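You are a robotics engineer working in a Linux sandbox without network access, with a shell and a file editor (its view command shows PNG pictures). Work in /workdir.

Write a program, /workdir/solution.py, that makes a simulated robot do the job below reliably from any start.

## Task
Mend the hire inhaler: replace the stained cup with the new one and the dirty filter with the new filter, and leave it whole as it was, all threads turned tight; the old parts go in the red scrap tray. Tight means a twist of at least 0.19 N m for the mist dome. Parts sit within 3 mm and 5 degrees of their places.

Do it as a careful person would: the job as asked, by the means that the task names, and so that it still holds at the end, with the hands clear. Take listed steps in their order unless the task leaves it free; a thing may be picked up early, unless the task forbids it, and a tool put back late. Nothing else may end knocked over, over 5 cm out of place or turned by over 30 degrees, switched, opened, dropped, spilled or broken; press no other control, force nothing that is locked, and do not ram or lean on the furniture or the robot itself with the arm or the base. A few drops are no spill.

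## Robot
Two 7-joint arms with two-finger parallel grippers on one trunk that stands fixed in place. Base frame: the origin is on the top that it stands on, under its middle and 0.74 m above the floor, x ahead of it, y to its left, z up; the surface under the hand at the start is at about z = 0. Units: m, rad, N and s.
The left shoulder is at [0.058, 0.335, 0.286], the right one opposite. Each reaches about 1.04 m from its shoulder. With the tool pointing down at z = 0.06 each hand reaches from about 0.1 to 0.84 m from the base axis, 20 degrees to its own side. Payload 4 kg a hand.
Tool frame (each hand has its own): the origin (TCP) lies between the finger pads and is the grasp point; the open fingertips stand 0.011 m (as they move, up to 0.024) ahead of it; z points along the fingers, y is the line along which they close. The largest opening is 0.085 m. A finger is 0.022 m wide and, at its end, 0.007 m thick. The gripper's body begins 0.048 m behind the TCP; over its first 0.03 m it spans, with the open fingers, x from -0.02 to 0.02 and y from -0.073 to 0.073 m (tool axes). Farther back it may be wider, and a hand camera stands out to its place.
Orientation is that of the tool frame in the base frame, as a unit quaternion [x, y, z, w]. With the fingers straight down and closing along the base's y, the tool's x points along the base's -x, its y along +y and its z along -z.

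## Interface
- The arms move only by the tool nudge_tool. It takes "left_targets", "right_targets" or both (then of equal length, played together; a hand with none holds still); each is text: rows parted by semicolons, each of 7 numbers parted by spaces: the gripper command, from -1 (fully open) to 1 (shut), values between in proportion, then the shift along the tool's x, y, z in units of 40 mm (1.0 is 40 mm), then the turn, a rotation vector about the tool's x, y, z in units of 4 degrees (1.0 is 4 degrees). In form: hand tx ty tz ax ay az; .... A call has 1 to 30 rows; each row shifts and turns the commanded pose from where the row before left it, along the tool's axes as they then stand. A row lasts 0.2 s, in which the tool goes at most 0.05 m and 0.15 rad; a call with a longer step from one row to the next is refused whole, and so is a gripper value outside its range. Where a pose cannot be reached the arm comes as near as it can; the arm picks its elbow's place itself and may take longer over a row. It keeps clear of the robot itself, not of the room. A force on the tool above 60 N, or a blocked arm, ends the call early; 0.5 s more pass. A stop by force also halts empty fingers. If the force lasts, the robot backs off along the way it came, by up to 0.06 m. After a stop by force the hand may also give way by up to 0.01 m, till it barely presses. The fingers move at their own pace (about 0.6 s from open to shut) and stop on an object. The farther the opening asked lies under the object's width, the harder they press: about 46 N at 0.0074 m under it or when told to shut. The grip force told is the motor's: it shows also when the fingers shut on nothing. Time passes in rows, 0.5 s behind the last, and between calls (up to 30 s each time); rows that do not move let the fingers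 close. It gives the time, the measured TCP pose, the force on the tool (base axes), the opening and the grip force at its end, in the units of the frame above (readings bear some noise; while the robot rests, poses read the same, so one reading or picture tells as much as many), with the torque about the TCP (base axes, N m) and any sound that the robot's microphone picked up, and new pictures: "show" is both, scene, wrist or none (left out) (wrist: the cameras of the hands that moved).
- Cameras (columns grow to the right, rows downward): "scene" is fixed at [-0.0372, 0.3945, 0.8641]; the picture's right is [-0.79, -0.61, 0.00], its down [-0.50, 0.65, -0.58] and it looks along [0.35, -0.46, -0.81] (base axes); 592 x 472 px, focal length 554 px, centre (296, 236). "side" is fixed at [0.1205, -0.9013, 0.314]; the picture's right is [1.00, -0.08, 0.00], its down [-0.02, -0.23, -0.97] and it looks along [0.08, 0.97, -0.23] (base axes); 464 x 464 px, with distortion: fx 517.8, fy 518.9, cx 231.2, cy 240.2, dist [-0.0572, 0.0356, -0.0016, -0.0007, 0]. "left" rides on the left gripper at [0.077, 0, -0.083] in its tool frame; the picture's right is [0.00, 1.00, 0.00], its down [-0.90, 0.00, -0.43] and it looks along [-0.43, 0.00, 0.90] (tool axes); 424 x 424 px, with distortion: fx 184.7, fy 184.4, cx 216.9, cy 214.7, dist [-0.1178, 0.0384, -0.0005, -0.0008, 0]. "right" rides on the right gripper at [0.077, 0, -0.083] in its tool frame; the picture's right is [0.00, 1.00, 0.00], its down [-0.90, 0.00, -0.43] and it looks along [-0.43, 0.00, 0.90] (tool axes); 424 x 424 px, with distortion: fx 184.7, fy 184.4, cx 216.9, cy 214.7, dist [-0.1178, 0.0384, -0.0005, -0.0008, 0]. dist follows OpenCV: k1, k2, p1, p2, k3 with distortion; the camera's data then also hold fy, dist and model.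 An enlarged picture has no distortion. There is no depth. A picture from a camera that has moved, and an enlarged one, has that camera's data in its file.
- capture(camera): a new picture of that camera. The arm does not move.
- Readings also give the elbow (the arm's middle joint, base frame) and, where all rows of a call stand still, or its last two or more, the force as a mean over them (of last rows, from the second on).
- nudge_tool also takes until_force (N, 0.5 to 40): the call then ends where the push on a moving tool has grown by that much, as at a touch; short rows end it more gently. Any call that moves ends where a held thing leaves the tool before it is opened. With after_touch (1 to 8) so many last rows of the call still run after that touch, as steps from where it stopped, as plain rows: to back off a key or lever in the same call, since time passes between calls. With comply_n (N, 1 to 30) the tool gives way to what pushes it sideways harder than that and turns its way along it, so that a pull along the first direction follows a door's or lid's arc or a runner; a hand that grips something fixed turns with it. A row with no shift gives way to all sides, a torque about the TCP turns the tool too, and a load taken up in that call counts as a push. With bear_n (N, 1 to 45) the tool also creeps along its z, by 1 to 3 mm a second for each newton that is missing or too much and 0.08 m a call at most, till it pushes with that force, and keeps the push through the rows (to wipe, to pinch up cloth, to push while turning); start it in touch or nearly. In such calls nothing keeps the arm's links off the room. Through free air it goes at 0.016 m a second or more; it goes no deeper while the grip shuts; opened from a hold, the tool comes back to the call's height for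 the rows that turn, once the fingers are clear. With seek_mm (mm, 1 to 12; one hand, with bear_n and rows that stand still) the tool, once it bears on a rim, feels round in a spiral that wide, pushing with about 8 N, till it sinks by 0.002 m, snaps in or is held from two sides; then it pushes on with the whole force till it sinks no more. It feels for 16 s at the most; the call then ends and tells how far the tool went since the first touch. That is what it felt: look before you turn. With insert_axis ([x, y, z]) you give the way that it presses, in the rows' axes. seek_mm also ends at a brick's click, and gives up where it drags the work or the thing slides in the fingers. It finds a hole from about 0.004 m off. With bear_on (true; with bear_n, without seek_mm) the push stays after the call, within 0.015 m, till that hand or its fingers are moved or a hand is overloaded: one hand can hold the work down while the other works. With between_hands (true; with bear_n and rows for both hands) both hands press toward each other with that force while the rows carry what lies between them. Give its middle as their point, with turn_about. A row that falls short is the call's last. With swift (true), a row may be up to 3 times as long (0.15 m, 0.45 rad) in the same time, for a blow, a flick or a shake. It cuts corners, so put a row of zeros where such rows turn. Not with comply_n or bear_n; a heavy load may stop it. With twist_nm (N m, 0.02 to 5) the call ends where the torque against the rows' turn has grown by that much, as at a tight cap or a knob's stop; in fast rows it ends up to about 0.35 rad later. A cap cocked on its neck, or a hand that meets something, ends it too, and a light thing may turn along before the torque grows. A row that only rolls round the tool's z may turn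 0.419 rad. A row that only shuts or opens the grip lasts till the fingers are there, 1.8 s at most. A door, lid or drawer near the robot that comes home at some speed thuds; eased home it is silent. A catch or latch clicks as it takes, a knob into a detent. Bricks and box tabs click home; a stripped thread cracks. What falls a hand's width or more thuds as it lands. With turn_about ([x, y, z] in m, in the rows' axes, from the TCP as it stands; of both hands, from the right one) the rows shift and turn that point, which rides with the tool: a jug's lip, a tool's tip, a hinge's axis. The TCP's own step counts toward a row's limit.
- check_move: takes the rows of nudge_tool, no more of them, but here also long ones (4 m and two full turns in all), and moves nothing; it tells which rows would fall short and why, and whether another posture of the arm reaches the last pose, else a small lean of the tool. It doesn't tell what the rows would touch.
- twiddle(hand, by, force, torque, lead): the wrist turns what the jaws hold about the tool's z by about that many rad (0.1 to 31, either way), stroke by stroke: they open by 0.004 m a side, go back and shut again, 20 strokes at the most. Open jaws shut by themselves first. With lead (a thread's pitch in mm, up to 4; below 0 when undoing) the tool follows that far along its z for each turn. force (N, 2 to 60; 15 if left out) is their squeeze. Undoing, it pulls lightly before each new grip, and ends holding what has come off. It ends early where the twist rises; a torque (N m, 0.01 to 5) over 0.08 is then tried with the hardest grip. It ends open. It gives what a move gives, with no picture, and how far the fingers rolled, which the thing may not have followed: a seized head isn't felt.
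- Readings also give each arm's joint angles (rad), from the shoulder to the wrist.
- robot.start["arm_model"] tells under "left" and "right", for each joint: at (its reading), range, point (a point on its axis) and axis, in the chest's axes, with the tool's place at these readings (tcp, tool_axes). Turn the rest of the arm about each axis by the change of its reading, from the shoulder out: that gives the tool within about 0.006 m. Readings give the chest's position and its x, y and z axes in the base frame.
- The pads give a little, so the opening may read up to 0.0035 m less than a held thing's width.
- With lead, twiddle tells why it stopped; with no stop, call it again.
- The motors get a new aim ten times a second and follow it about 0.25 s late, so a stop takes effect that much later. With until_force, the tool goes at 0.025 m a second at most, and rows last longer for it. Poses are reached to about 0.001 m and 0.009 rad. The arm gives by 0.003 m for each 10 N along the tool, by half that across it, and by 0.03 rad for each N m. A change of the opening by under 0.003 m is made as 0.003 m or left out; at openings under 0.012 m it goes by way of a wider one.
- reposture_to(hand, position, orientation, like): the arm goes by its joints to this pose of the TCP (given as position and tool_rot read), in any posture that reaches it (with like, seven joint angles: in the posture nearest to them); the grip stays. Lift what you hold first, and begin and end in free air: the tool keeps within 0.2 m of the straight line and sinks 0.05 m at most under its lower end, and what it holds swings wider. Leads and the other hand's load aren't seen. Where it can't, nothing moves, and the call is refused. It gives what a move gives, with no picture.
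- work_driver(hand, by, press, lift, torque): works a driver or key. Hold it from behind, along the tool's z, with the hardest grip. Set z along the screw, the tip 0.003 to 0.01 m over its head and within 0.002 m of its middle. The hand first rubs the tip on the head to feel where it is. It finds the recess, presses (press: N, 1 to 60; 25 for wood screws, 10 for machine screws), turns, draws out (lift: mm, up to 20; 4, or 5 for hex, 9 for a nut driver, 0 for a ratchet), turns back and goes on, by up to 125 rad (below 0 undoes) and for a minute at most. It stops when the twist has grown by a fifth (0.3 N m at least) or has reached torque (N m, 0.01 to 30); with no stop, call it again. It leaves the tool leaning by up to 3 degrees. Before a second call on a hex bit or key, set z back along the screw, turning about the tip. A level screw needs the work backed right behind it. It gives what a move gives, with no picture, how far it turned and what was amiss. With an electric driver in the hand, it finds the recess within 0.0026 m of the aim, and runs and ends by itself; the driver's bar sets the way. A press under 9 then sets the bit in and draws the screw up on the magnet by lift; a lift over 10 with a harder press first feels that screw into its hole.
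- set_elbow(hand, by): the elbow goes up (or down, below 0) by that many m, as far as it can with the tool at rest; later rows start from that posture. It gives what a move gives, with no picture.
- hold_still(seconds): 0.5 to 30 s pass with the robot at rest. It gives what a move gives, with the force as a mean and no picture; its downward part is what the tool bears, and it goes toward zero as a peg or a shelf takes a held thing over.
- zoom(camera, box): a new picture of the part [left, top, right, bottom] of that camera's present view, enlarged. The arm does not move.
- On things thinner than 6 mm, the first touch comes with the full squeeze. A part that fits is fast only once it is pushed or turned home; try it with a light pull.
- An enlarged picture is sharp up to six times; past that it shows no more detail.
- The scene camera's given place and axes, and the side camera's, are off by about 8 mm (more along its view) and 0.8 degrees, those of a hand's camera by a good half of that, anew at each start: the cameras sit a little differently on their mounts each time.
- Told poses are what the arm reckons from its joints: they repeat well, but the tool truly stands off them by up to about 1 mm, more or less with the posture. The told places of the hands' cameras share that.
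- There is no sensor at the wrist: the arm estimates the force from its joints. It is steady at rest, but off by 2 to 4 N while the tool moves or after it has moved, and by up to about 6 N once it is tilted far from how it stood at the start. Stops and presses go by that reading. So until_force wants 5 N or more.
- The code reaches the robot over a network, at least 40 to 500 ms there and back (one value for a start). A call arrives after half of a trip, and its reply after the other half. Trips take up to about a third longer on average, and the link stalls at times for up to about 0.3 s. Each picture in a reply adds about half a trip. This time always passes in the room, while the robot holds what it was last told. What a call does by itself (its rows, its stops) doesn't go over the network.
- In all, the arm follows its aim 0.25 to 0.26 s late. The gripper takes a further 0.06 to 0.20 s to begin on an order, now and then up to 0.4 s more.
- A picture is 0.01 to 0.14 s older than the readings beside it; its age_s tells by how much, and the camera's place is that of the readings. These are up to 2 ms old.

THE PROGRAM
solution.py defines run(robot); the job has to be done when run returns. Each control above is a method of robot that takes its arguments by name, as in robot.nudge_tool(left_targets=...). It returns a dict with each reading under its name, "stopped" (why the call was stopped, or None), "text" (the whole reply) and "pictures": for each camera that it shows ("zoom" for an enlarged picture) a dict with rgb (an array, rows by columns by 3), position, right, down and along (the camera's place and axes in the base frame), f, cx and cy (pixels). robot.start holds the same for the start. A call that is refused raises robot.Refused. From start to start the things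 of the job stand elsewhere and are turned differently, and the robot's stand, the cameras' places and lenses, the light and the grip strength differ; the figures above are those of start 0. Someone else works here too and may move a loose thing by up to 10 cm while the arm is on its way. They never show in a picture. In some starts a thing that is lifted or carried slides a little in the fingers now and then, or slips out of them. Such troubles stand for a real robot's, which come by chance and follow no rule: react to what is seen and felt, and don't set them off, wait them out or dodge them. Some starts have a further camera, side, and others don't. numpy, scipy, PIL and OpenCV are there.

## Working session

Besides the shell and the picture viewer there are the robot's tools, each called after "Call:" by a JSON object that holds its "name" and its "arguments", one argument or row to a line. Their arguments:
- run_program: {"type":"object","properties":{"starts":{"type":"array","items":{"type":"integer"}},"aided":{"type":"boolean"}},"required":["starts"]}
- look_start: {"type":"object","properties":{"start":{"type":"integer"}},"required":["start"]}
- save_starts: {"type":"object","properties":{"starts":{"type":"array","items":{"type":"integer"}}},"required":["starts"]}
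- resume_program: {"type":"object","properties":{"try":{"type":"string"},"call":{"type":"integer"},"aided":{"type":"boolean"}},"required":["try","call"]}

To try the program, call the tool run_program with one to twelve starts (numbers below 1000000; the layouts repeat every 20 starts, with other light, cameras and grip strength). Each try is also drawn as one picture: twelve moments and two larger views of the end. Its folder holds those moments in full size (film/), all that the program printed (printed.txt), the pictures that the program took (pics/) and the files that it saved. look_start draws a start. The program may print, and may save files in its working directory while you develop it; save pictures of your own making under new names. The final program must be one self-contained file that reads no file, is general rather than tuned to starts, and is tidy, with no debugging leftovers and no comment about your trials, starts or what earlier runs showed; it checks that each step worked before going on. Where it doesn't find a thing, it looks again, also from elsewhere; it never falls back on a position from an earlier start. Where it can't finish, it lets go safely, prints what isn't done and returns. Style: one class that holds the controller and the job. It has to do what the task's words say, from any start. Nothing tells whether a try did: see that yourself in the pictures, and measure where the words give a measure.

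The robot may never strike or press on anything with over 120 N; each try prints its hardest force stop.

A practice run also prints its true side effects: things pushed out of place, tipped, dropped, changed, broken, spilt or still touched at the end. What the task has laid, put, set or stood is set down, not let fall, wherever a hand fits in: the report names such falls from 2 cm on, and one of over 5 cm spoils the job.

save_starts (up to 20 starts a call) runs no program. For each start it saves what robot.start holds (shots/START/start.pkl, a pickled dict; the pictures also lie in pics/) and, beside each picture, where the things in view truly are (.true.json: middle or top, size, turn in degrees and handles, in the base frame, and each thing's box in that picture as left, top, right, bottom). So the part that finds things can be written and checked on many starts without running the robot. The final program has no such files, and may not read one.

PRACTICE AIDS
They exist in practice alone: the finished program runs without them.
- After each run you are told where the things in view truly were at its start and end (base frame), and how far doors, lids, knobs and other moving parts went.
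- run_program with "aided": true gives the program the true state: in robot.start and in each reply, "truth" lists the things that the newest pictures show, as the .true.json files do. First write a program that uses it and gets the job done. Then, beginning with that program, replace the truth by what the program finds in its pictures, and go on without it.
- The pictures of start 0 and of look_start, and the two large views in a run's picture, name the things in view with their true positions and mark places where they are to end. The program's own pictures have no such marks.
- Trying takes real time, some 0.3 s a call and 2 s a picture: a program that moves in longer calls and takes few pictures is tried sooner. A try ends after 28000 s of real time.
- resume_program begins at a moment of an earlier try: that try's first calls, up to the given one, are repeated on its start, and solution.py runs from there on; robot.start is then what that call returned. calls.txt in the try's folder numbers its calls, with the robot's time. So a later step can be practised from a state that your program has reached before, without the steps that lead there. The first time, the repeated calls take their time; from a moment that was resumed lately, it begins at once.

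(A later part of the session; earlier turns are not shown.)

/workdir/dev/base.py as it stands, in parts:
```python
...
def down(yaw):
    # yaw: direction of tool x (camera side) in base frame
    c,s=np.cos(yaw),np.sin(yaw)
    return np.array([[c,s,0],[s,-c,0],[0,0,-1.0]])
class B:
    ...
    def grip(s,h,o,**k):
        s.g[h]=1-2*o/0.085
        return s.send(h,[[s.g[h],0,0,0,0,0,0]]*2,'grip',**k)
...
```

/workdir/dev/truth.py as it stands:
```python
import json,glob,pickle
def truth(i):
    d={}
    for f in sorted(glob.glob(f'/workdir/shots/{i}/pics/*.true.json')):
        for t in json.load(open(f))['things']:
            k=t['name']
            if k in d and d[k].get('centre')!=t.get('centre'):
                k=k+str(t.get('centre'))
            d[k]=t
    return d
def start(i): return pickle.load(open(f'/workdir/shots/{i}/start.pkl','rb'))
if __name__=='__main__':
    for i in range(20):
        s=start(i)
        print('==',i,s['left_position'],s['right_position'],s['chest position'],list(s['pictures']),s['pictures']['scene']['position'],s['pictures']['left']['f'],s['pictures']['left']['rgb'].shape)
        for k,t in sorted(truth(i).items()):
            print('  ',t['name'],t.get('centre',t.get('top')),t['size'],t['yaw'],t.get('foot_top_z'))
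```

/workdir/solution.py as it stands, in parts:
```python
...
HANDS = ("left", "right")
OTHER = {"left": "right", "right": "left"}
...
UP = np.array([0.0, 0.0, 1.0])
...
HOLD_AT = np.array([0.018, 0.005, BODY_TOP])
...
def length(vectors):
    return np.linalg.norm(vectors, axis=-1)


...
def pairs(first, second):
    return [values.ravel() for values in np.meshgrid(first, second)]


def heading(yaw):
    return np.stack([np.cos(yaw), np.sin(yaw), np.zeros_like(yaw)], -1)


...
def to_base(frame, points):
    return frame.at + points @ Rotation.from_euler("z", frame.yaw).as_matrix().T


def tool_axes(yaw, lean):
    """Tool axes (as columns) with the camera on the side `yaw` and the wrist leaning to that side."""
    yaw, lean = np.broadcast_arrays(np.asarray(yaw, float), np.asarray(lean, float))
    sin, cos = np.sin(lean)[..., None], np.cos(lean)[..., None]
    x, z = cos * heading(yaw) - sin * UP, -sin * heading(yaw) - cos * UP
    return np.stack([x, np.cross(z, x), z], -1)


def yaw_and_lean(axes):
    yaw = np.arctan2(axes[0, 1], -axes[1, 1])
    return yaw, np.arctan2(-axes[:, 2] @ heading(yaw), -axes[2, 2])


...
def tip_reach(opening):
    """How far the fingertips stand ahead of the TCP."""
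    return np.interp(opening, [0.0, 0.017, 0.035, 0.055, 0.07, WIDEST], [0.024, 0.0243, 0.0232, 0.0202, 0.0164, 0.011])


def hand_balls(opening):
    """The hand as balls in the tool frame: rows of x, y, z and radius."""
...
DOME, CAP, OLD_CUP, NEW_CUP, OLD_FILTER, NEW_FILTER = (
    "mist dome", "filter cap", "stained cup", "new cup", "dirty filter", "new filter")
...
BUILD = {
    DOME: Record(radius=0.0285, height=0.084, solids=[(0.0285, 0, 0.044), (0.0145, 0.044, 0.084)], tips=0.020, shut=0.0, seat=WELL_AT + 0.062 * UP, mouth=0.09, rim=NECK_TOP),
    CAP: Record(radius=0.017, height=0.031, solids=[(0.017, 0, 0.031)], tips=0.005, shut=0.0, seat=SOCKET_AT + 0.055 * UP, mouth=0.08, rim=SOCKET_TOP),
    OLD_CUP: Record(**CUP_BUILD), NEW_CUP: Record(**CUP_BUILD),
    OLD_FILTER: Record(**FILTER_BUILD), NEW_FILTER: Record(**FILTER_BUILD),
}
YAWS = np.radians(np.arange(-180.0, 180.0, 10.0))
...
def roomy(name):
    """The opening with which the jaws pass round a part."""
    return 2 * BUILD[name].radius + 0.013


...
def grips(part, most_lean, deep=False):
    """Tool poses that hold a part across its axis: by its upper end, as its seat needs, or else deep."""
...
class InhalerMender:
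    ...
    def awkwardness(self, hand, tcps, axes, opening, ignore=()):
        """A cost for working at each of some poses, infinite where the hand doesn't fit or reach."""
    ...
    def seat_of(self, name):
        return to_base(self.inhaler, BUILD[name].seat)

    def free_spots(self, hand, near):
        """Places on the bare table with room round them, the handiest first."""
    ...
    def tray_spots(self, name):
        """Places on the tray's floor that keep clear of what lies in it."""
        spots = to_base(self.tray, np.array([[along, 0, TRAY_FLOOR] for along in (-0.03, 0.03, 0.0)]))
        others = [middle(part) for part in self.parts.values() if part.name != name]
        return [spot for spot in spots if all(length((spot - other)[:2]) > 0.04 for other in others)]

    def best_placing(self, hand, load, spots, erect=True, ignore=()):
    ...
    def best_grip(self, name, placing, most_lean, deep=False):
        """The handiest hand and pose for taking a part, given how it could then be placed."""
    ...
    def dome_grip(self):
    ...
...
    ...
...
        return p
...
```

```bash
            self.search(DOME)
        if DOME not in self.seated:
            return self.clear_away(DOME)
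        grip = self.aim_at(DOME, self.dome_grip)
        hand = grip.hand
        self.grasp(DOME, grip)
        self.stay(hand, 4, bear_n=12)
        self.screw(hand, 0.5, 0.05, bear_n=12)
        self.relax(hand)
        for stroke in (4.8, 5.3, 1.5, 3.0):
            self.screw(hand, stroke, 0.25)
            if self.gives_way(hand, 7):
                self.lift(hand)
                return self.park(hand)
            self.ease(hand)
        raise RuntimeError("the mist dome doesn't come off its thread")

    def put_dome_on(self):
        hand = self.take_for_seat(DOME)
        if DOME not in self.seated:
            self.lift(hand)
            self.insert(hand, 0.008)
            self.stay(hand, 4, bear_n=8)
            self.screw(hand, 1.0 - THREAD_ANGLE, 0.2, bear_n=10, twist_nm=0.7)
        self.screw(hand, -THREAD_ANGLE, 0.04, bear_n=12, twist_nm=0.6)
        self.roll(hand, -0.03, 0.015, bear_n=12)
        twist = self.readings[hand + "_torque"][2]
        self.relax(hand)
        height = in_room(self.held[hand], self.tcp(hand), self.axes(hand)).foot[2]
        self.release(hand)
        twist -= self.readings[hand + "_torque"][2]
        print(f"The dome was tightened with {twist:.2f} N m.", height)
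        if twist < 2 * TIGHT:
            raise RuntimeError("the mist dome isn't tight")
        self.check_seated(hand, DOME)

    # ---- The filter cap's push fit ----

    def pulling_poses(self):
        """Poses for both hands at the cap, one gripping it and one pressing the inhaler down, the handiest first."""
        cap, found = self.parts[CAP], []
        tcps, axes, _ = grips(cap, 15)
        press_axes = tool_axes(*pairs(YAWS, np.radians(np.arange(-40.0, 41.0, 5.0))))
        press_tcps = to_base(self.inhaler, HOLD_AT) + 0.005 * UP - tip_reach(0.0) * press_axes[:, :, 2]
        outward = heading(np.float64(self.inhaler.yaw))
        for hand in HANDS:
            costs = self.awkwardness(hand, tcps, axes, roomy(CAP), (CAP, "seats", "inhaler"))
            press_costs = self.awkwardness(OTHER[hand], press_tcps, press_axes, 0.0, ("inhaler",))
            presses = np.flatnonzero((press_costs < np.inf) & (press_axes[:, :, 2] @ outward > 0.25))
            balls, press_balls = hand_balls(2 * BUILD[CAP].radius), hand_balls(0.0)
            pressing = press_tcps[presses, None] + np.einsum("nij,bj->nbi", press_axes[presses], press_balls[:, :3])
            for index in np.flatnonzero((costs < np.inf) & (axes[:, :, 2] @ outward < -0.05)):
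                pulling = tcps[index] + balls[:, :3] @ axes[index].T
                apart = (length(pressing[:, :, None] - pulling) - press_balls[:, 3:] - balls[:, 3]).min((1, 2), initial=1.0)
                found += [Record(cost=costs[index] + press_costs[press] + 100 * max(0.018 - space, 0), hand=hand, axes=axes[index],
                                 offset=tcps[index] - cap.foot, press_axes=press_axes[press], space=space)
                          for press, space in zip(presses, apart) if space > 0.006]
        return min(found, key=lambda poses: poses.cost, default=Record(cost=np.inf))

    def take_cap_off(self):
        if CAP not in self.parts:
            self.search(CAP)
        if CAP not in self.seated:
            return self.clear_away(CAP)
        grip = self.aim_at(CAP, self.pulling_poses)
        hand, helper = grip.hand, OTHER[grip.hand]
        self.grasp(CAP, grip)
        press = to_base(self.inhaler, HOLD_AT) + 0.005 * UP - tip_reach(0.0) * grip.press_axes[:, 2]
        aside = press + 0.06 * UP - 0.06 * heading(np.float64(self.inhaler.yaw))
        self.set_jaws(helper, 0.0)
        self.travel(helper, aside, grip.press_axes)
        try:
            if not self.move(helper, press + 0.025 * UP, grip.press_axes) or abs(self.lower(helper, press[2] - 0.008) - 0.008) > 0.006:
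                raise RuntimeError("the second hand doesn't get to the inhaler's top")
            self.stay(helper, 6, bear_n=35, bear_on=True, insert_axis=(-UP @ self.axes(helper)).tolist())
            self.pull(hand)
            self.lift(hand)
        finally:
            self.rise(helper, 0.035, 0.01)
            self.reckon(helper)
            self.move(helper, aside, grip.press_axes)
            self.withdraw(helper)
        self.park(hand)

    def pull(self, hand):
        start = self.tcp(hand)[2]
        for force in range(10, 56, 5):
            self.move(hand, np.append(self.aim[hand][0][:2], start + force * GIVE), step=0.001)
            if self.tcp(hand)[2] > start + 0.002 and self.force(hand)[2] > -6:
                return
        raise RuntimeError("the filter cap doesn't come off")

    def put_cap_on(self):
        hand = self.take_for_seat(CAP)
        if CAP not in self.seated:
            self.lift(hand)
            self.insert(hand, 0.004)
        self.release(hand)
        axes = tool_axes(self.yaw(hand), 0.0)
        top = self.seat_of(CAP) + (BUILD[CAP].height + tip_reach(0.0)) * UP
        self.set_jaws(hand, 0.0)
        self.move(hand, top + 0.01 * UP, axes)
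        self.lower(hand, top[2] - 0.003)
        for force in (30, 45):
            self.stay(hand, 8, bear_n=force)
            if self.sounds[-1:] == ["snap"]:
                break
        self.relax(hand)
        self.rise(hand, 0.02)
        self.check_seated(hand, CAP)
        if self.sounds[-1:] != ["snap"]:
            raise RuntimeError("the filter cap hasn't snapped home")

    # ---- The job ----

    def clear_away(self, name):
        """Moves a part that has fallen on the inhaler, or close beside it, out of the way."""
        if box_gap(to_local(self.inhaler, middle(self.parts[name]))[:2], BODY_HALF[:2]) < 0:
            self.stand_free(name)

    def in_tray(self, name):
        return box_gap(to_local(self.tray, middle(self.parts[name]))[:2], TRAY_HALF[:2]) < -BUILD[name].radius

    def scrap(self, name):
        if name not in self.parts:
            self.search(name)
        if self.in_tray(name):
            return

        def placing(hand, load):
            return self.best_placing(hand, load, self.tray_spots(name), erect=False)

        grip = self.aim_at(name, lambda: self.best_grip(name, placing, 30, name not in self.seated))
        hand = grip.hand
        self.grasp(name, grip)
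        self.lift(hand)
        self.measure_tray(hand, placing(hand, self.held[hand]))
        self.measure_load(hand)
        self.set_down(hand, placing(hand, self.held[hand]))
        if not self.examine(hand, name, self.aim[hand][1]) or not self.in_tray(name):
            raise RuntimeError(f"the {name} isn't in the tray")

    def fit(self, name):
        hand = self.take_for_seat(name)
        self.lift(hand)
        self.insert(hand, 0.003)
        self.release(hand)
        self.check_seated(hand, name)

    def check_seated(self, hand, name):
        part = self.examine(hand, name, self.aim[hand][1])
        if not part or not upright(part) or length(part.foot - self.seat_of(name)) > 0.003:
            raise RuntimeError(f"the {name} doesn't sit in its place")

    def let_go(self):
        """Leaves a part that is in its seat there, stands any other on the table, and frees the hands."""
        for hand in HANDS:
            load = self.held[hand]
            if load and load.name not in self.seated:
                self.park(hand)
            elif load:
                self.ease(hand)
                self.release(hand)
            elif self.tcp(hand)[2] < 0.15:
                self.set_jaws(hand, min(self.opening(hand) + 0.008, WIDEST))
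                self.rise(hand, 0.07, 0.01)

    def attempt(self, step, times):
        for _ in range(times):
            try:
                step()
                return True
            except RuntimeError as trouble:
                print(f"Trouble: {trouble}.")
                if step != self.let_go:
                    self.attempt(self.let_go, 2)
        return False

    def mend(self):
        steps = [("finding the inhaler, the tray and the new parts", self.survey),
                 ("taking the mist dome off", self.take_dome_off),
                 ("putting the stained cup in the tray", lambda: self.scrap(OLD_CUP)),
                 ("taking the filter cap off", self.take_cap_off),
                 ("fitting the new cup", lambda: self.fit(NEW_CUP)),
                 ("screwing the mist dome on", self.put_dome_on),
                 ("putting the dirty filter in the tray", lambda: self.scrap(OLD_FILTER)),
                 ("fitting the new filter", lambda: self.fit(NEW_FILTER)),
                 ("pressing the filter cap on", self.put_cap_on)]
        while steps and self.attempt(steps[0][1], 6):
            steps.pop(0)
        for hand in HANDS:
            self.attempt(lambda: self.withdraw(hand), 2)
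        print("Not done: " + "; ".join(words for words, _ in steps) + "." if steps else "The inhaler is mended.")
E
python3 - <<'E'
s=open('/workdir/src/c_motion.py').read()
s=s.replace('''        gaps = [trunk_gap(points) - 0.004, points[..., 2] + 0.003,
                arm_gap(points, other, *rest_pose(other), elbow_up(other, *rest_pose(other)).elbow)]
''','''        gaps = [trunk_gap(points) - 0.004, arm_gap(points, other, *rest_pose(other), elbow_up(other, *rest_pose(other)).elbow)]
        if "table" not in ignore:
            gaps.append(points[..., 2] + 0.003)
''')
open('/workdir/src/c_motion.py','w').write(s)
E
cat > dev/log.py <<'E'


np.set_printoptions(precision=4,suppress=True,linewidth=200)
import time,pickle,copy,traceback,builtins
LOG=open('log.txt','w')
def log(*a): builtins.print(*a,file=LOG,flush=True)
def print(*a): builtins.print(*a); log('##',*a)
class Logged(InhalerMender):
    def __init__(s,robot):
        super().__init__(robot); s.truth={}; s.take(robot.start); s.t0=time.time(); s.n=0; s.views=[]; s.fresh=[]
    def take(s,r):
        if r.get('pictures'):
            s.fresh=[t['name'] for t in r.get('truth') or []]
            for t in r.get('truth') or []: s.truth[t['name']]=t
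    def call(s,control,**a):
        s.n+=1
        r=super().call(control,**a); s.take(r)
        h=a.get('hand') or ('left' if 'left_targets' in a else 'right' if 'right_targets' in a else None)
        extra=[l for l in r['text'].split('\n') if not l.startswith(('t:','left_','right_','chest')) and 'joints allow' not in l]
        who='/'.join(f.name for f in traceback.extract_stack()[:-1] if f.name in dir(InhalerMender) and f.name not in('mend','attempt','follow','move','call','stay'))
        if control=='check_move':
            if 'fall short' in r['text']: log(s.n,'   check',who,extra)
        elif h:
            y,l=np.degrees(yaw_and_lean(s.axes(h)))
            o={k:v for k,v in a.items() if not k.endswith('targets') and k not in('hand','position','orientation','like','insert_axis')}
            log(f"{s.n} {who} t={r['t']:.0f} {h[0]} p={s.tcp(h)} y={y:.1f} l={l:.1f} F={r[h+'_ft_force']} T={r[h+'_torque']} o={s.opening(h)} gf={r[h+'_gripper_force']} q={np.round(r[h+'_joint angles'],1).tolist()} {o or ''} {extra or ''}")
        return r
    def picture(s,hand,points=None,margin=0.0):
        v=super().picture(hand,points,margin)
        who='/'.join(f.name for f in traceback.extract_stack()[:-1] if f.name in dir(s) and f.name not in('mend','attempt'))
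        v.index=len(s.views)
        s.views.append(copy.deepcopy(dict(view=v,who=who,n=s.n,points=points,truth={k:s.truth[k] for k in s.truth},fresh=s.fresh,parts=s.parts,seated=s.seated,inhaler=s.inhaler,tray=s.tray,about=getattr(s,'about',None))))
        log(s.n,'   picture',len(s.views)-1,who)
        return v
    def finish(s):
        pickle.dump(s.views,open('views.pkl','wb')); print('REAL',round(time.time()-s.t0),'CPU',round(time.process_time()))
E
cat > dev/aid.py <<'E'


class Aided(Logged):
    def frame(s,n): return Record(at=np.array([*s.truth[n]['centre'][:2],0.]),yaw=np.radians(s.truth[n]['yaw']))
    def clutter_gap(s,points):
        side,back,up=np.moveaxis(to_local(s.clutter,points),-1,0); L=np.radians(28)
        before=up*np.sin(L)-back*np.cos(L)
        profile=np.max([before,up-0.265,back-0.193],axis=0); beside=abs(side)-0.21
        return np.where(beside>0,np.hypot(beside,np.maximum(profile,0)),np.maximum(profile,beside))-0.004
    def part(s,n):
        t=s.truth[n]; log('   truth',t)
        if t['tilt']>10: raise SystemError('fallen '+str(t))
        p=s.parts[n]=Record(name=n,foot=np.array([*t['centre'][:2],t['foot_top_z'][0]]),axis=UP)
        d=p.foot-s.seat_of(n)
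        (s.seated.add if length(d[:2])<0.005 and d[2]<0.008 else s.seated.discard)(n)
        return p
    def survey(s):
        for h in HANDS: s.unfold(h)
        for h in HANDS:
            s.overlook(h)
            s.inhaler,s.tray,s.clutter=s.frame('hire inhaler'),s.frame('scrap tray'),s.frame('leaflet')
            s.clutter.at=to_base(s.clutter,np.array([0,-0.0965,0]))
            for n in BUILD:
                if n in s.truth: s.part(n)
            s.parts[OLD_FILTER]=Record(name=OLD_FILTER,foot=s.seat_of(OLD_FILTER),axis=UP)
            s.circle_inhaler(h)
    def search(s,n):
        s.about=n
        s.overlook('right' if s.resting('left') else 'left'); s.inhaler=s.frame('hire inhaler'); s.part(n)
    def examine(s,h,n,axes):
        s.about=n; p=s.parts[n]
        s.peer(h,p.foot+BUILD[n].height*p.axis,axes,BUILD[n].radius+0.025)
        s.call('capture',camera=h)
        s.inhaler=s.frame('hire inhaler'); s.tray=s.frame('scrap tray')
        return s.part(n)
    def still_there(s,h,part):
        s.picture(h,[part.foot,part.foot+BUILD[part.name].height*part.axis],BUILD[part.name].radius+0.015)
        return length(np.array(s.truth[part.name]['centre'][:2])-part.foot[:2])<0.004
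    def lift(s,h):
        s.measure_load(h); super().lift(h)
    def measure_load(s,h):
        l=s.held[h]; s.about=l.name; p=in_room(l,s.tcp(h),s.axes(h))
        s.picture(h,[p.foot,p.foot+BUILD[l.name].height*p.axis],BUILD[l.name].radius+0.01)
        t=s.truth[l.name]; c=p.foot+(0.028 if l.name==DOME else BUILD[l.name].height/2)*p.axis
        d=(np.array(t['centre'])-c)@s.axes(h); log('   inhand',l.name,d,t['tilt'])
        if length(d)>0.002:
            print('SLID',l.name,d,t['tilt']); s.held[h]=Record(name=l.name,foot=l.foot+d*[1,0,1],axis=l.axis); return length(d*[1,0,1])
        return 0
    def measure_seat(s,h,n,axes):
        s.about=n
        s.peer(h,np.append(s.seat_of(n)[:2],BUILD[n].rim),axes,0.045); s.inhaler=s.frame('hire inhaler'); log('   truth',s.truth['hire inhaler'])
    def measure_tray(s,h,placing):
        s.peer(h,placing.spot+0.04*UP,placing.axes,0.15); s.tray=s.frame('scrap tray')
    def is_bare(s,h,placing):
        s.peer(h,placing.spot+0.02*UP,placing.axes,0.07); return True
def run(robot):
    s=Aided(robot)
    try: s.mend()
    except Exception: print(traceback.format_exc()[-700:])
    s.finish()
E
cat src/*.py dev/log.py dev/aid.py > solution.py; python3 -c "
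import ast;ast.parse(open('solution.py').read())"
```

```text
(no output)
```

```bash
cd /workdir && cat > dev/plan_test.py <<'E'
import sys,time,os; sys.path[:0]=['/workdir','/workdir/dev']; os.chdir('/tmp')
from solution import *
from truth import truth,start
for i in range(20):
    s=Aided(Record(start=start(i))); s.truth=truth(i); t0=time.time()
    s.inhaler,s.tray,s.clutter=s.frame('hire inhaler'),s.frame('scrap tray'),s.frame('leaflet')
    s.clutter.at=to_base(s.clutter,np.array([0,-0.0965,0]))
    for n in BUILD:
        if n in s.truth: s.part(n)
        elif n in s.seated: s.parts[n]=Record(name=n,foot=s.seat_of(n),axis=UP)
    def d(g): return 'INF' if g.cost==np.inf else f"{g.hand[0]}{np.degrees(yaw_and_lean(g.axes)).round().astype(int)} {g.cost:.1f}"
    o=[d(s.dome_grip())]; del s.parts[DOME]
    o.append(d(s.best_grip(OLD_CUP,lambda h,l:s.best_placing(h,l,s.tray_spots(OLD_CUP),False),30))); del s.parts[OLD_CUP]
    g=s.pulling_poses(); o.append(d(g)+(f" {np.degrees(yaw_and_lean(g.press_axes)).round()} {g.space*1000:.0f}" if g.cost<np.inf else ''))
    del s.parts[CAP]
    for n in (NEW_CUP,NEW_FILTER):
        if n==NEW_FILTER:
            del s.parts[OLD_FILTER]; s.parts[DOME]=Record(name=DOME,foot=s.seat_of(DOME),axis=UP)
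        if n not in s.parts: o.append('unseen'); continue
        g=s.best_grip(n,s.seat_placing,15); o.append(d(g))
        if g.cost==np.inf:
            spots={h:s.free_spots(h,s.parts[n].foot) for h in HANDS}
            o.append('via '+d(s.best_grip(n,lambda h,l:s.best_placing(h,l,spots[h]),60,True)))
        del s.parts[n]
    print(i,round(np.degrees(s.inhaler.yaw)),' | '.join(o),round(time.time()-t0,1))
E
python3 dev/plan_test.py
```

```text
0 -80 l[161   0] 0.0 | l[-50   0] 0.4 | l[-70  15] 3.9 [150.  35.] 17 | r[70  0] 0.0 | r[70  0] 0.4 1.9
1 -90 l[169   0] 0.0 | l[-40   0] 0.2 | l[-80  15] 3.8 [140.  35.] 16 | r[-40  15] 1.8 | r[90  0] 0.5 1.8
2 -78 l[163   0] 0.0 | l[-50   0] 0.2 | r[-80  15] 3.9 [50. 35.] 16 | r[70  0] 0.0 | r[70 -5] 0.8 1.7
3 -91 l[148   0] 0.0 | l[-60   5] 0.6 | l[-90  15] 3.8 [140.  35.] 16 | r[170   0] 0.1 | r[-40  15] 1.6 1.6
4 -81 l[165   0] 0.0 | l[-40   0] 0.4 | l[-80  15] 3.9 [150.  35.] 16 | l[-160    0] 0.1 | r[50  0] 0.5 1.8
5 -85 l[172   0] 0.0 | l[-40   0] 0.2 | l[-80  15] 3.9 [150.  35.] 16 | r[70 -5] 0.6 | r[50  0] 0.5 1.6
6 -92 l[160   0] 0.0 | l[-50   0] 0.3 | l[-90  15] 3.9 [140.  35.] 16 | l[-60   0] 0.0 | l[-10   0] 0.4 2.0
7 -75 l[163   0] 0.0 | r[60  0] 0.2 | l[-70  15] 3.8 [160.  35.] 16 | r[60  0] 0.0 | l[-160    0] 0.8 1.7
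8 -91 l[171   0] 0.0 | r[60  0] 0.2 | l[-60  15] 4.0 [90. 30.] 14 | r[ 70 -10] 0.9 | r[-50  15] 1.7 1.7
9 -91 l[175   0] 0.0 | r[50  0] 0.2 | l[-90  15] 3.9 [140.  35.] 16 | r[60  0] 0.0 | l[-10   0] 0.4 2.0
10 -45 l[145   0] 0.0 | r[60  0] 0.6 | l[-50  15] 3.7 [80. 35.] 16 | r[90  0] 0.0 | l[-60  15] 2.5 1.9
11 -86 l[177   0] 0.0 | r[60  0] 0.2 | r[-90  15] 3.8 [40. 35.] 16 | l[-70   0] 0.0 | r[-180    5] 1.1 2.0
12 -85 l[165   0] 0.0 | r[50  0] 0.2 | l[-80  15] 3.8 [150.  35.] 15 | r[70  0] 0.0 | r[70  0] 0.6 1.9
13 -59 l[154   0] 0.0 | l[-50   0] 0.2 | l[-60  15] 3.8 [70. 35.] 16 | r[-30  10] 0.8 | r[50  0] 0.5 1.8
14 -103 l[166   0] 0.0 | l[-40   0] 0.2 | l[-100   15] 3.8 [130.  35.] 16 | l[-10   0] 0.0 | r[30  0] 0.5 1.7
15 -91 l[174   0] 0.0 | l[-30   0] 0.2 | l[-90  15] 3.9 [140.  35.] 16 | r[70 -5] 0.4 | r[80  0] 0.5 1.9
16 -83 l[159   0] 0.0 | l[-50   0] 0.7 | r[ 40 -10] 4.0 [80. 25.] 8 | r[70  0] 0.0 | r[70  0] 0.4 2.4
17 -83 l[173   0] 0.0 | l[-40   0] 0.2 | l[-80  15] 3.8 [150.  35.] 16 | r[70  0] 0.1 | l[40  0] 0.5 1.7
18 -77 l[158   0] 0.0 | r[60  0] 0.2 | l[-80  15] 3.9 [50. 35.] 16 | r[90  0] 0.0 | r[70  0] 0.4 1.9
19 -90 l[161   0] 0.0 | l[-50   0] 0.6 | l[-90  15] 3.8 [40. 35.] 16 | r[60  0] 0.0 | r[90  0] 0.6 2.0
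```

```bash
cd /workdir && python3 - <<'E'
s=open('src/f_job.py').read()
a=s.index('    def pulling_poses(self):'); b=s.index('    def take_cap_off')
s=s[:a]+'''    def pulling_poses(self):
        """Poses that lean apart: the hand on the cap's side grips the cap, the other presses the inhaler down."""
        cap, outward = self.parts[CAP], heading(np.float64(self.inhaler.yaw))
        hand = "left" if outward[1] > 0 else "right"
        tcps, axes, _ = grips(cap, 15)
        costs = self.awkwardness(hand, tcps, axes, roomy(CAP), (CAP, "seats", "inhaler"))
        press_axes = tool_axes(*pairs(YAWS, np.radians(np.arange(-35.0, 36.0, 5.0))))
        press_axes = press_axes[press_axes[:, :, 2] @ outward > 0.25]
        press_tcps = self.pressing_place(press_axes)
        press_costs = self.awkwardness(OTHER[hand], press_tcps, press_axes, 0.0, ("inhaler", "seats", CAP, OLD_FILTER))
        balls, press_balls = hand_balls(2 * BUILD[CAP].radius), hand_balls(0.0)
        pressing = press_tcps[:, None] + np.einsum("nij,bj->nbi", press_axes, press_balls[:, :3])
        best = Record(cost=np.inf)
        for index in np.flatnonzero((costs < np.inf) & (axes[:, :, 2] @ outward < -0.05)):
            pulling = tcps[index] + balls[:, :3] @ axes[index].T
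            apart = (length(pressing[:, :, None] - pulling) - press_balls[:, 3:] - balls[:, 3]).min((1, 2))
            both = np.where(apart > 0.006, costs[index] + press_costs + 200 * np.maximum(0.014 - apart, 0), np.inf)
            if both.min() < best.cost:
                best = Record(cost=both.min(), hand=hand, axes=axes[index], offset=tcps[index] - cap.foot, press_axes=press_axes[both.argmin()])
        return best

    def pressing_place(self, axes):
        return to_base(self.inhaler, HOLD_AT) + 0.005 * UP - tip_reach(0.0) * axes[..., 2]

'''+s[b:]
s=s.replace("press = to_base(self.inhaler, HOLD_AT) + 0.005 * UP - tip_reach(0.0) * grip.press_axes[:, 2]","press = self.pressing_place(grip.press_axes)")
open('src/f_job.py','w').write(s)
E
cat src/*.py dev/log.py dev/aid.py > solution.py; sed -i 's/ {g.space\*1000:.0f}//' dev/plan_test.py; python3 dev/plan_test.py | cut -d'|' -f1,3
```

```text
0 -80 l[161   0] 0.0 | r[-60  10] 2.2 [70. 35.] 
1 -90 l[169   0] 0.0 | r[-60  15] 2.2 [80. 30.] 
2 -78 l[163   0] 0.0 | r[-60  10] 2.2 [70. 35.] 
3 -91 l[148   0] 0.0 | r[-70  10] 2.5 [60. 35.] 
4 -81 l[165   0] 0.0 | r[-60  10] 2.2 [70. 35.] 
5 -85 l[172   0] 0.0 | r[-50  10] 2.2 [80. 35.] 
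6 -92 l[160   0] 0.0 | r[-60  10] 2.3 [80. 35.] 
7 -75 l[163   0] 0.0 | r[-60  10] 2.3 [70. 35.] 
8 -91 l[171   0] 0.0 | r[-60  15] 2.2 [80. 30.] 
9 -91 l[175   0] 0.0 | r[-60  10] 2.2 [80. 35.] 
10 -45 l[145   0] 0.0 | r[-10  15] 2.3 [-180.   35.] 
11 -86 l[177   0] 0.0 | r[-60  15] 2.2 [90. 30.] 
12 -85 l[165   0] 0.0 | r[-60  10] 2.2 [70. 35.] 
13 -59 l[154   0] 0.0 | r[-50  15] 2.4 [-180.   35.] 
14 -103 l[166   0] 0.0 | r[-70  15] 2.2 [80. 30.] 
15 -91 l[174   0] 0.0 | r[-60  10] 2.2 [80. 35.] 
16 -83 l[159   0] 0.0 | r[-50  10] 2.2 [80. 35.] 
17 -83 l[173   0] 0.0 | r[-60  10] 2.2 [70. 35.] 
18 -77 l[158   0] 0.0 | r[-60  10] 2.4 [70. 35.] 
19 -90 l[161   0] 0.0 | r[-60  10] 2.2 [80. 35.] 
```

```bash
cd /workdir && sed -i 's/0.0, ("inhaler", "seats", CAP, OLD_FILTER))/0.0, ("inhaler",))/' src/f_job.py && cat src/*.py dev/log.py dev/aid.py > solution.py;  python3 dev/plan_test.py | cut -d'|' -f3 | tr '\n' ';'
```

```text
 r[-50  15] 3.7 [80. 30.] ; r[-60  15] 3.6 [80. 30.] ; r[-80  15] 3.7 [50. 35.] ; r[-100   15] 4.2 [30. 35.] ; r[-90  15] 3.7 [40. 35.] ; r[-90  15] 3.7 [40. 35.] ; r[-60  15] 3.7 [80. 30.] ; r[-80  15] 3.7 [50. 35.] ; r[-60  15] 3.7 [80. 30.] ; r[-60  15] 3.6 [90. 30.] ; r[-10  15] 3.6 [-170.   35.] ; r[-60  15] 3.6 [90. 30.] ; r[-90  15] 3.6 [40. 35.] ; r[-50  15] 3.6 [-180.   35.] ; r[-70  15] 3.6 [80. 30.] ; r[-60  15] 3.6 [90. 30.] ; r[-50  15] 3.6 [100.  30.] ; r[-90  15] 3.7 [40. 35.] ; r[-80  15] 3.7 [50. 35.] ; r[-60  15] 3.6 [90. 30.] ;
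```

Call:
{"name": "run_program", "arguments": {
  "starts": [21,23],
  "aided": true
}}

```text
start 21: the program ran to its end; ended at 571 s after 499 calls; force stops 0; side effects: hi cup is still touched; picture: runs/020_start21/film.png
truly, at the start (base frame, m): new cup middle [0.159, 0.318, 0.019], turned 54.0 degrees; new filter middle [0.35, 0.206, 0.014], turned -47.0 degrees; mist dome middle [0.331, 0.111, 0.09], turned -90.0 degrees; mouthpiece middle [0.331, 0.111, 0.126], turned -90.0 degrees; filter cap middle [0.331, 0.006, 0.071], turned -90.0 degrees; stained cup middle [0.331, 0.111, 0.071], turned -90.0 degrees; red scrap tray top [0.225, -0.201, 0.004], turned -58.0 degrees; sea salt spray box middle [0.611, 0.482, 0.075], turned -94.0 degrees; sea salt spray box middle [0.604, 0.567, 0.075], turned -87.0 degrees; hire inhaler middle [0.326, 0.066, 0.037], turned -90.0 degrees; leaflet middle [0.561, 0.208, 0.133], turned -92.0 degrees; scrap tray middle [0.225, -0.201, 0.014], turned -58.0 degrees
truly, at the end (base frame, m): new cup middle [0.159, 0.317, 0.03], turned 54.0 degrees; new filter middle [0.35, 0.206, 0.014], turned -47.0 degrees; mist dome middle [0.259, 0.258, 0.028], turned -122.0 degrees; mouthpiece middle [0.259, 0.258, 0.064], turned -122.0 degrees; filter cap middle [0.358, -0.141, 0.016], turned 31.0 degrees; stained cup middle [0.226, -0.201, 0.023], turned -169.0 degrees; red scrap tray top [0.225, -0.201, 0.004], turned -58.0 degrees; hire inhaler middle [0.326, 0.066, 0.037], turned -90.0 degrees; sea salt spray box middle [0.604, 0.567, 0.075], turned -87.0 degrees; sea salt spray box middle [0.611, 0.482, 0.075], turned -94.0 degrees; leaflet middle [0.561, 0.208, 0.133], turned -92.0 degrees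; leaflet middle [0.503, 0.888, 0.133], turned -180.0 degrees
Trouble: the left hand finds no clear way.
Trouble: the left hand finds no clear way.
Trouble: the left hand finds no clear way.
Trouble: the left hand finds no clear way.
Trouble: the left hand finds no clear way.
Trouble: the right hand finds no clear way.
Trouble: the right hand finds no clear way.
Trouble: the right hand finds no clear way.
Trouble: the right hand finds no clear way.
Trouble: the right hand finds no clear way.
Trouble: the right hand finds no clear way.
Trouble: the right hand finds no clear way.
Trouble: the right hand finds no clear way.
Trouble: the right hand finds no clear way.
Trouble: the right hand finds no clear way.
Trouble: the right hand finds no clear way.
Trouble: the right hand finds no clear way.
Trouble: the right hand finds no clear way.
Trouble: the right hand finds no clear way.
Trouble: the right hand finds no clear way.
Trouble: the right hand finds no clear way.
Trouble: the right hand finds no clear way.
Trouble: the right hand finds no clear way.
Trouble: the right hand finds no clear way.
Trouble: the right hand finds no clear way.
Trouble: the right hand finds no clear way.
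Trouble: the right hand finds no clear way.
Trouble: the right hand finds no clear way.
Trouble: the right hand finds no clear way.
Not done: fitting the new cup; screwing the mist dome on; putting the dirty filter in the tray; fitting the new filter; pressing the filter cap on.
REAL 755 CPU 39

start 23: the program ran to its end; ended at 286 s after 173 calls; force stops 0; side effects: none; picture: runs/020_start23/film.png
truly, at the start (base frame, m): new cup middle [0.304, -0.007, 0.019], turned 163.0 degrees; new filter middle [0.079, 0.227, 0.014], turned 98.0 degrees; mist dome middle [0.207, 0.076, 0.09], turned -91.0 degrees; mouthpiece middle [0.207, 0.076, 0.126], turned -91.0 degrees; filter cap middle [0.206, -0.029, 0.071], turned -91.0 degrees; stained cup middle [0.207, 0.076, 0.071], turned -91.0 degrees; red scrap tray top [0.209, -0.269, 0.004], turned -108.0 degrees; leaflet middle [0.445, 0.069, 0.133], turned -92.0 degrees; sea salt spray box middle [0.495, 0.441, 0.075], turned -95.0 degrees; wash bottle middle [0.463, -0.424, 0.105], turned -116.0 degrees; sea salt spray box middle [0.49, 0.526, 0.075], turned -88.0 degrees; scrap tray middle [0.209, -0.269, 0.014], turned -108.0 degrees; hire inhaler middle [0.202, 0.031, 0.037], turned -91.0 degrees
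truly, at the end (base frame, m): new cup middle [0.304, -0.007, 0.019], turned 163.0 degrees; new filter middle [0.079, 0.227, 0.014], turned 98.0 degrees; mist dome middle [0.359, 0.079, 0.028], turned -24.0 degrees; mouthpiece middle [0.359, 0.079, 0.064], turned -24.0 degrees; filter cap middle [0.206, -0.029, 0.071], turned -91.0 degrees; stained cup middle [0.21, -0.269, 0.023], turned -71.0 degrees; red scrap tray top [0.209, -0.269, 0.004], turned -108.0 degrees; scrap tray middle [0.209, -0.269, 0.014], turned -108.0 degrees; wash bottle middle [0.463, -0.424, 0.105], turned -116.0 degrees; hire inhaler middle [0.202, 0.031, 0.037], turned -91.0 degrees; box of nitrile gloves middle [0.448, -0.748, 0.033], turned -87.0 degrees
Trouble: the left hand finds no clear way.
Trouble: the left hand finds no clear way.
Trouble: the left hand finds no clear way.
Trouble: the left hand finds no clear way.
Trouble: the left hand finds no clear way.
Trouble: the left hand finds no clear way.
Trouble: the left hand finds no clear way.
Trouble: the left hand finds no clear way.
Not done: taking the filter cap off; fitting the new cup; screwing the mist dome on; putting the dirty filter in the tray; fitting the new filter; pressing the filter cap on.
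REAL 307 CPU 16
```

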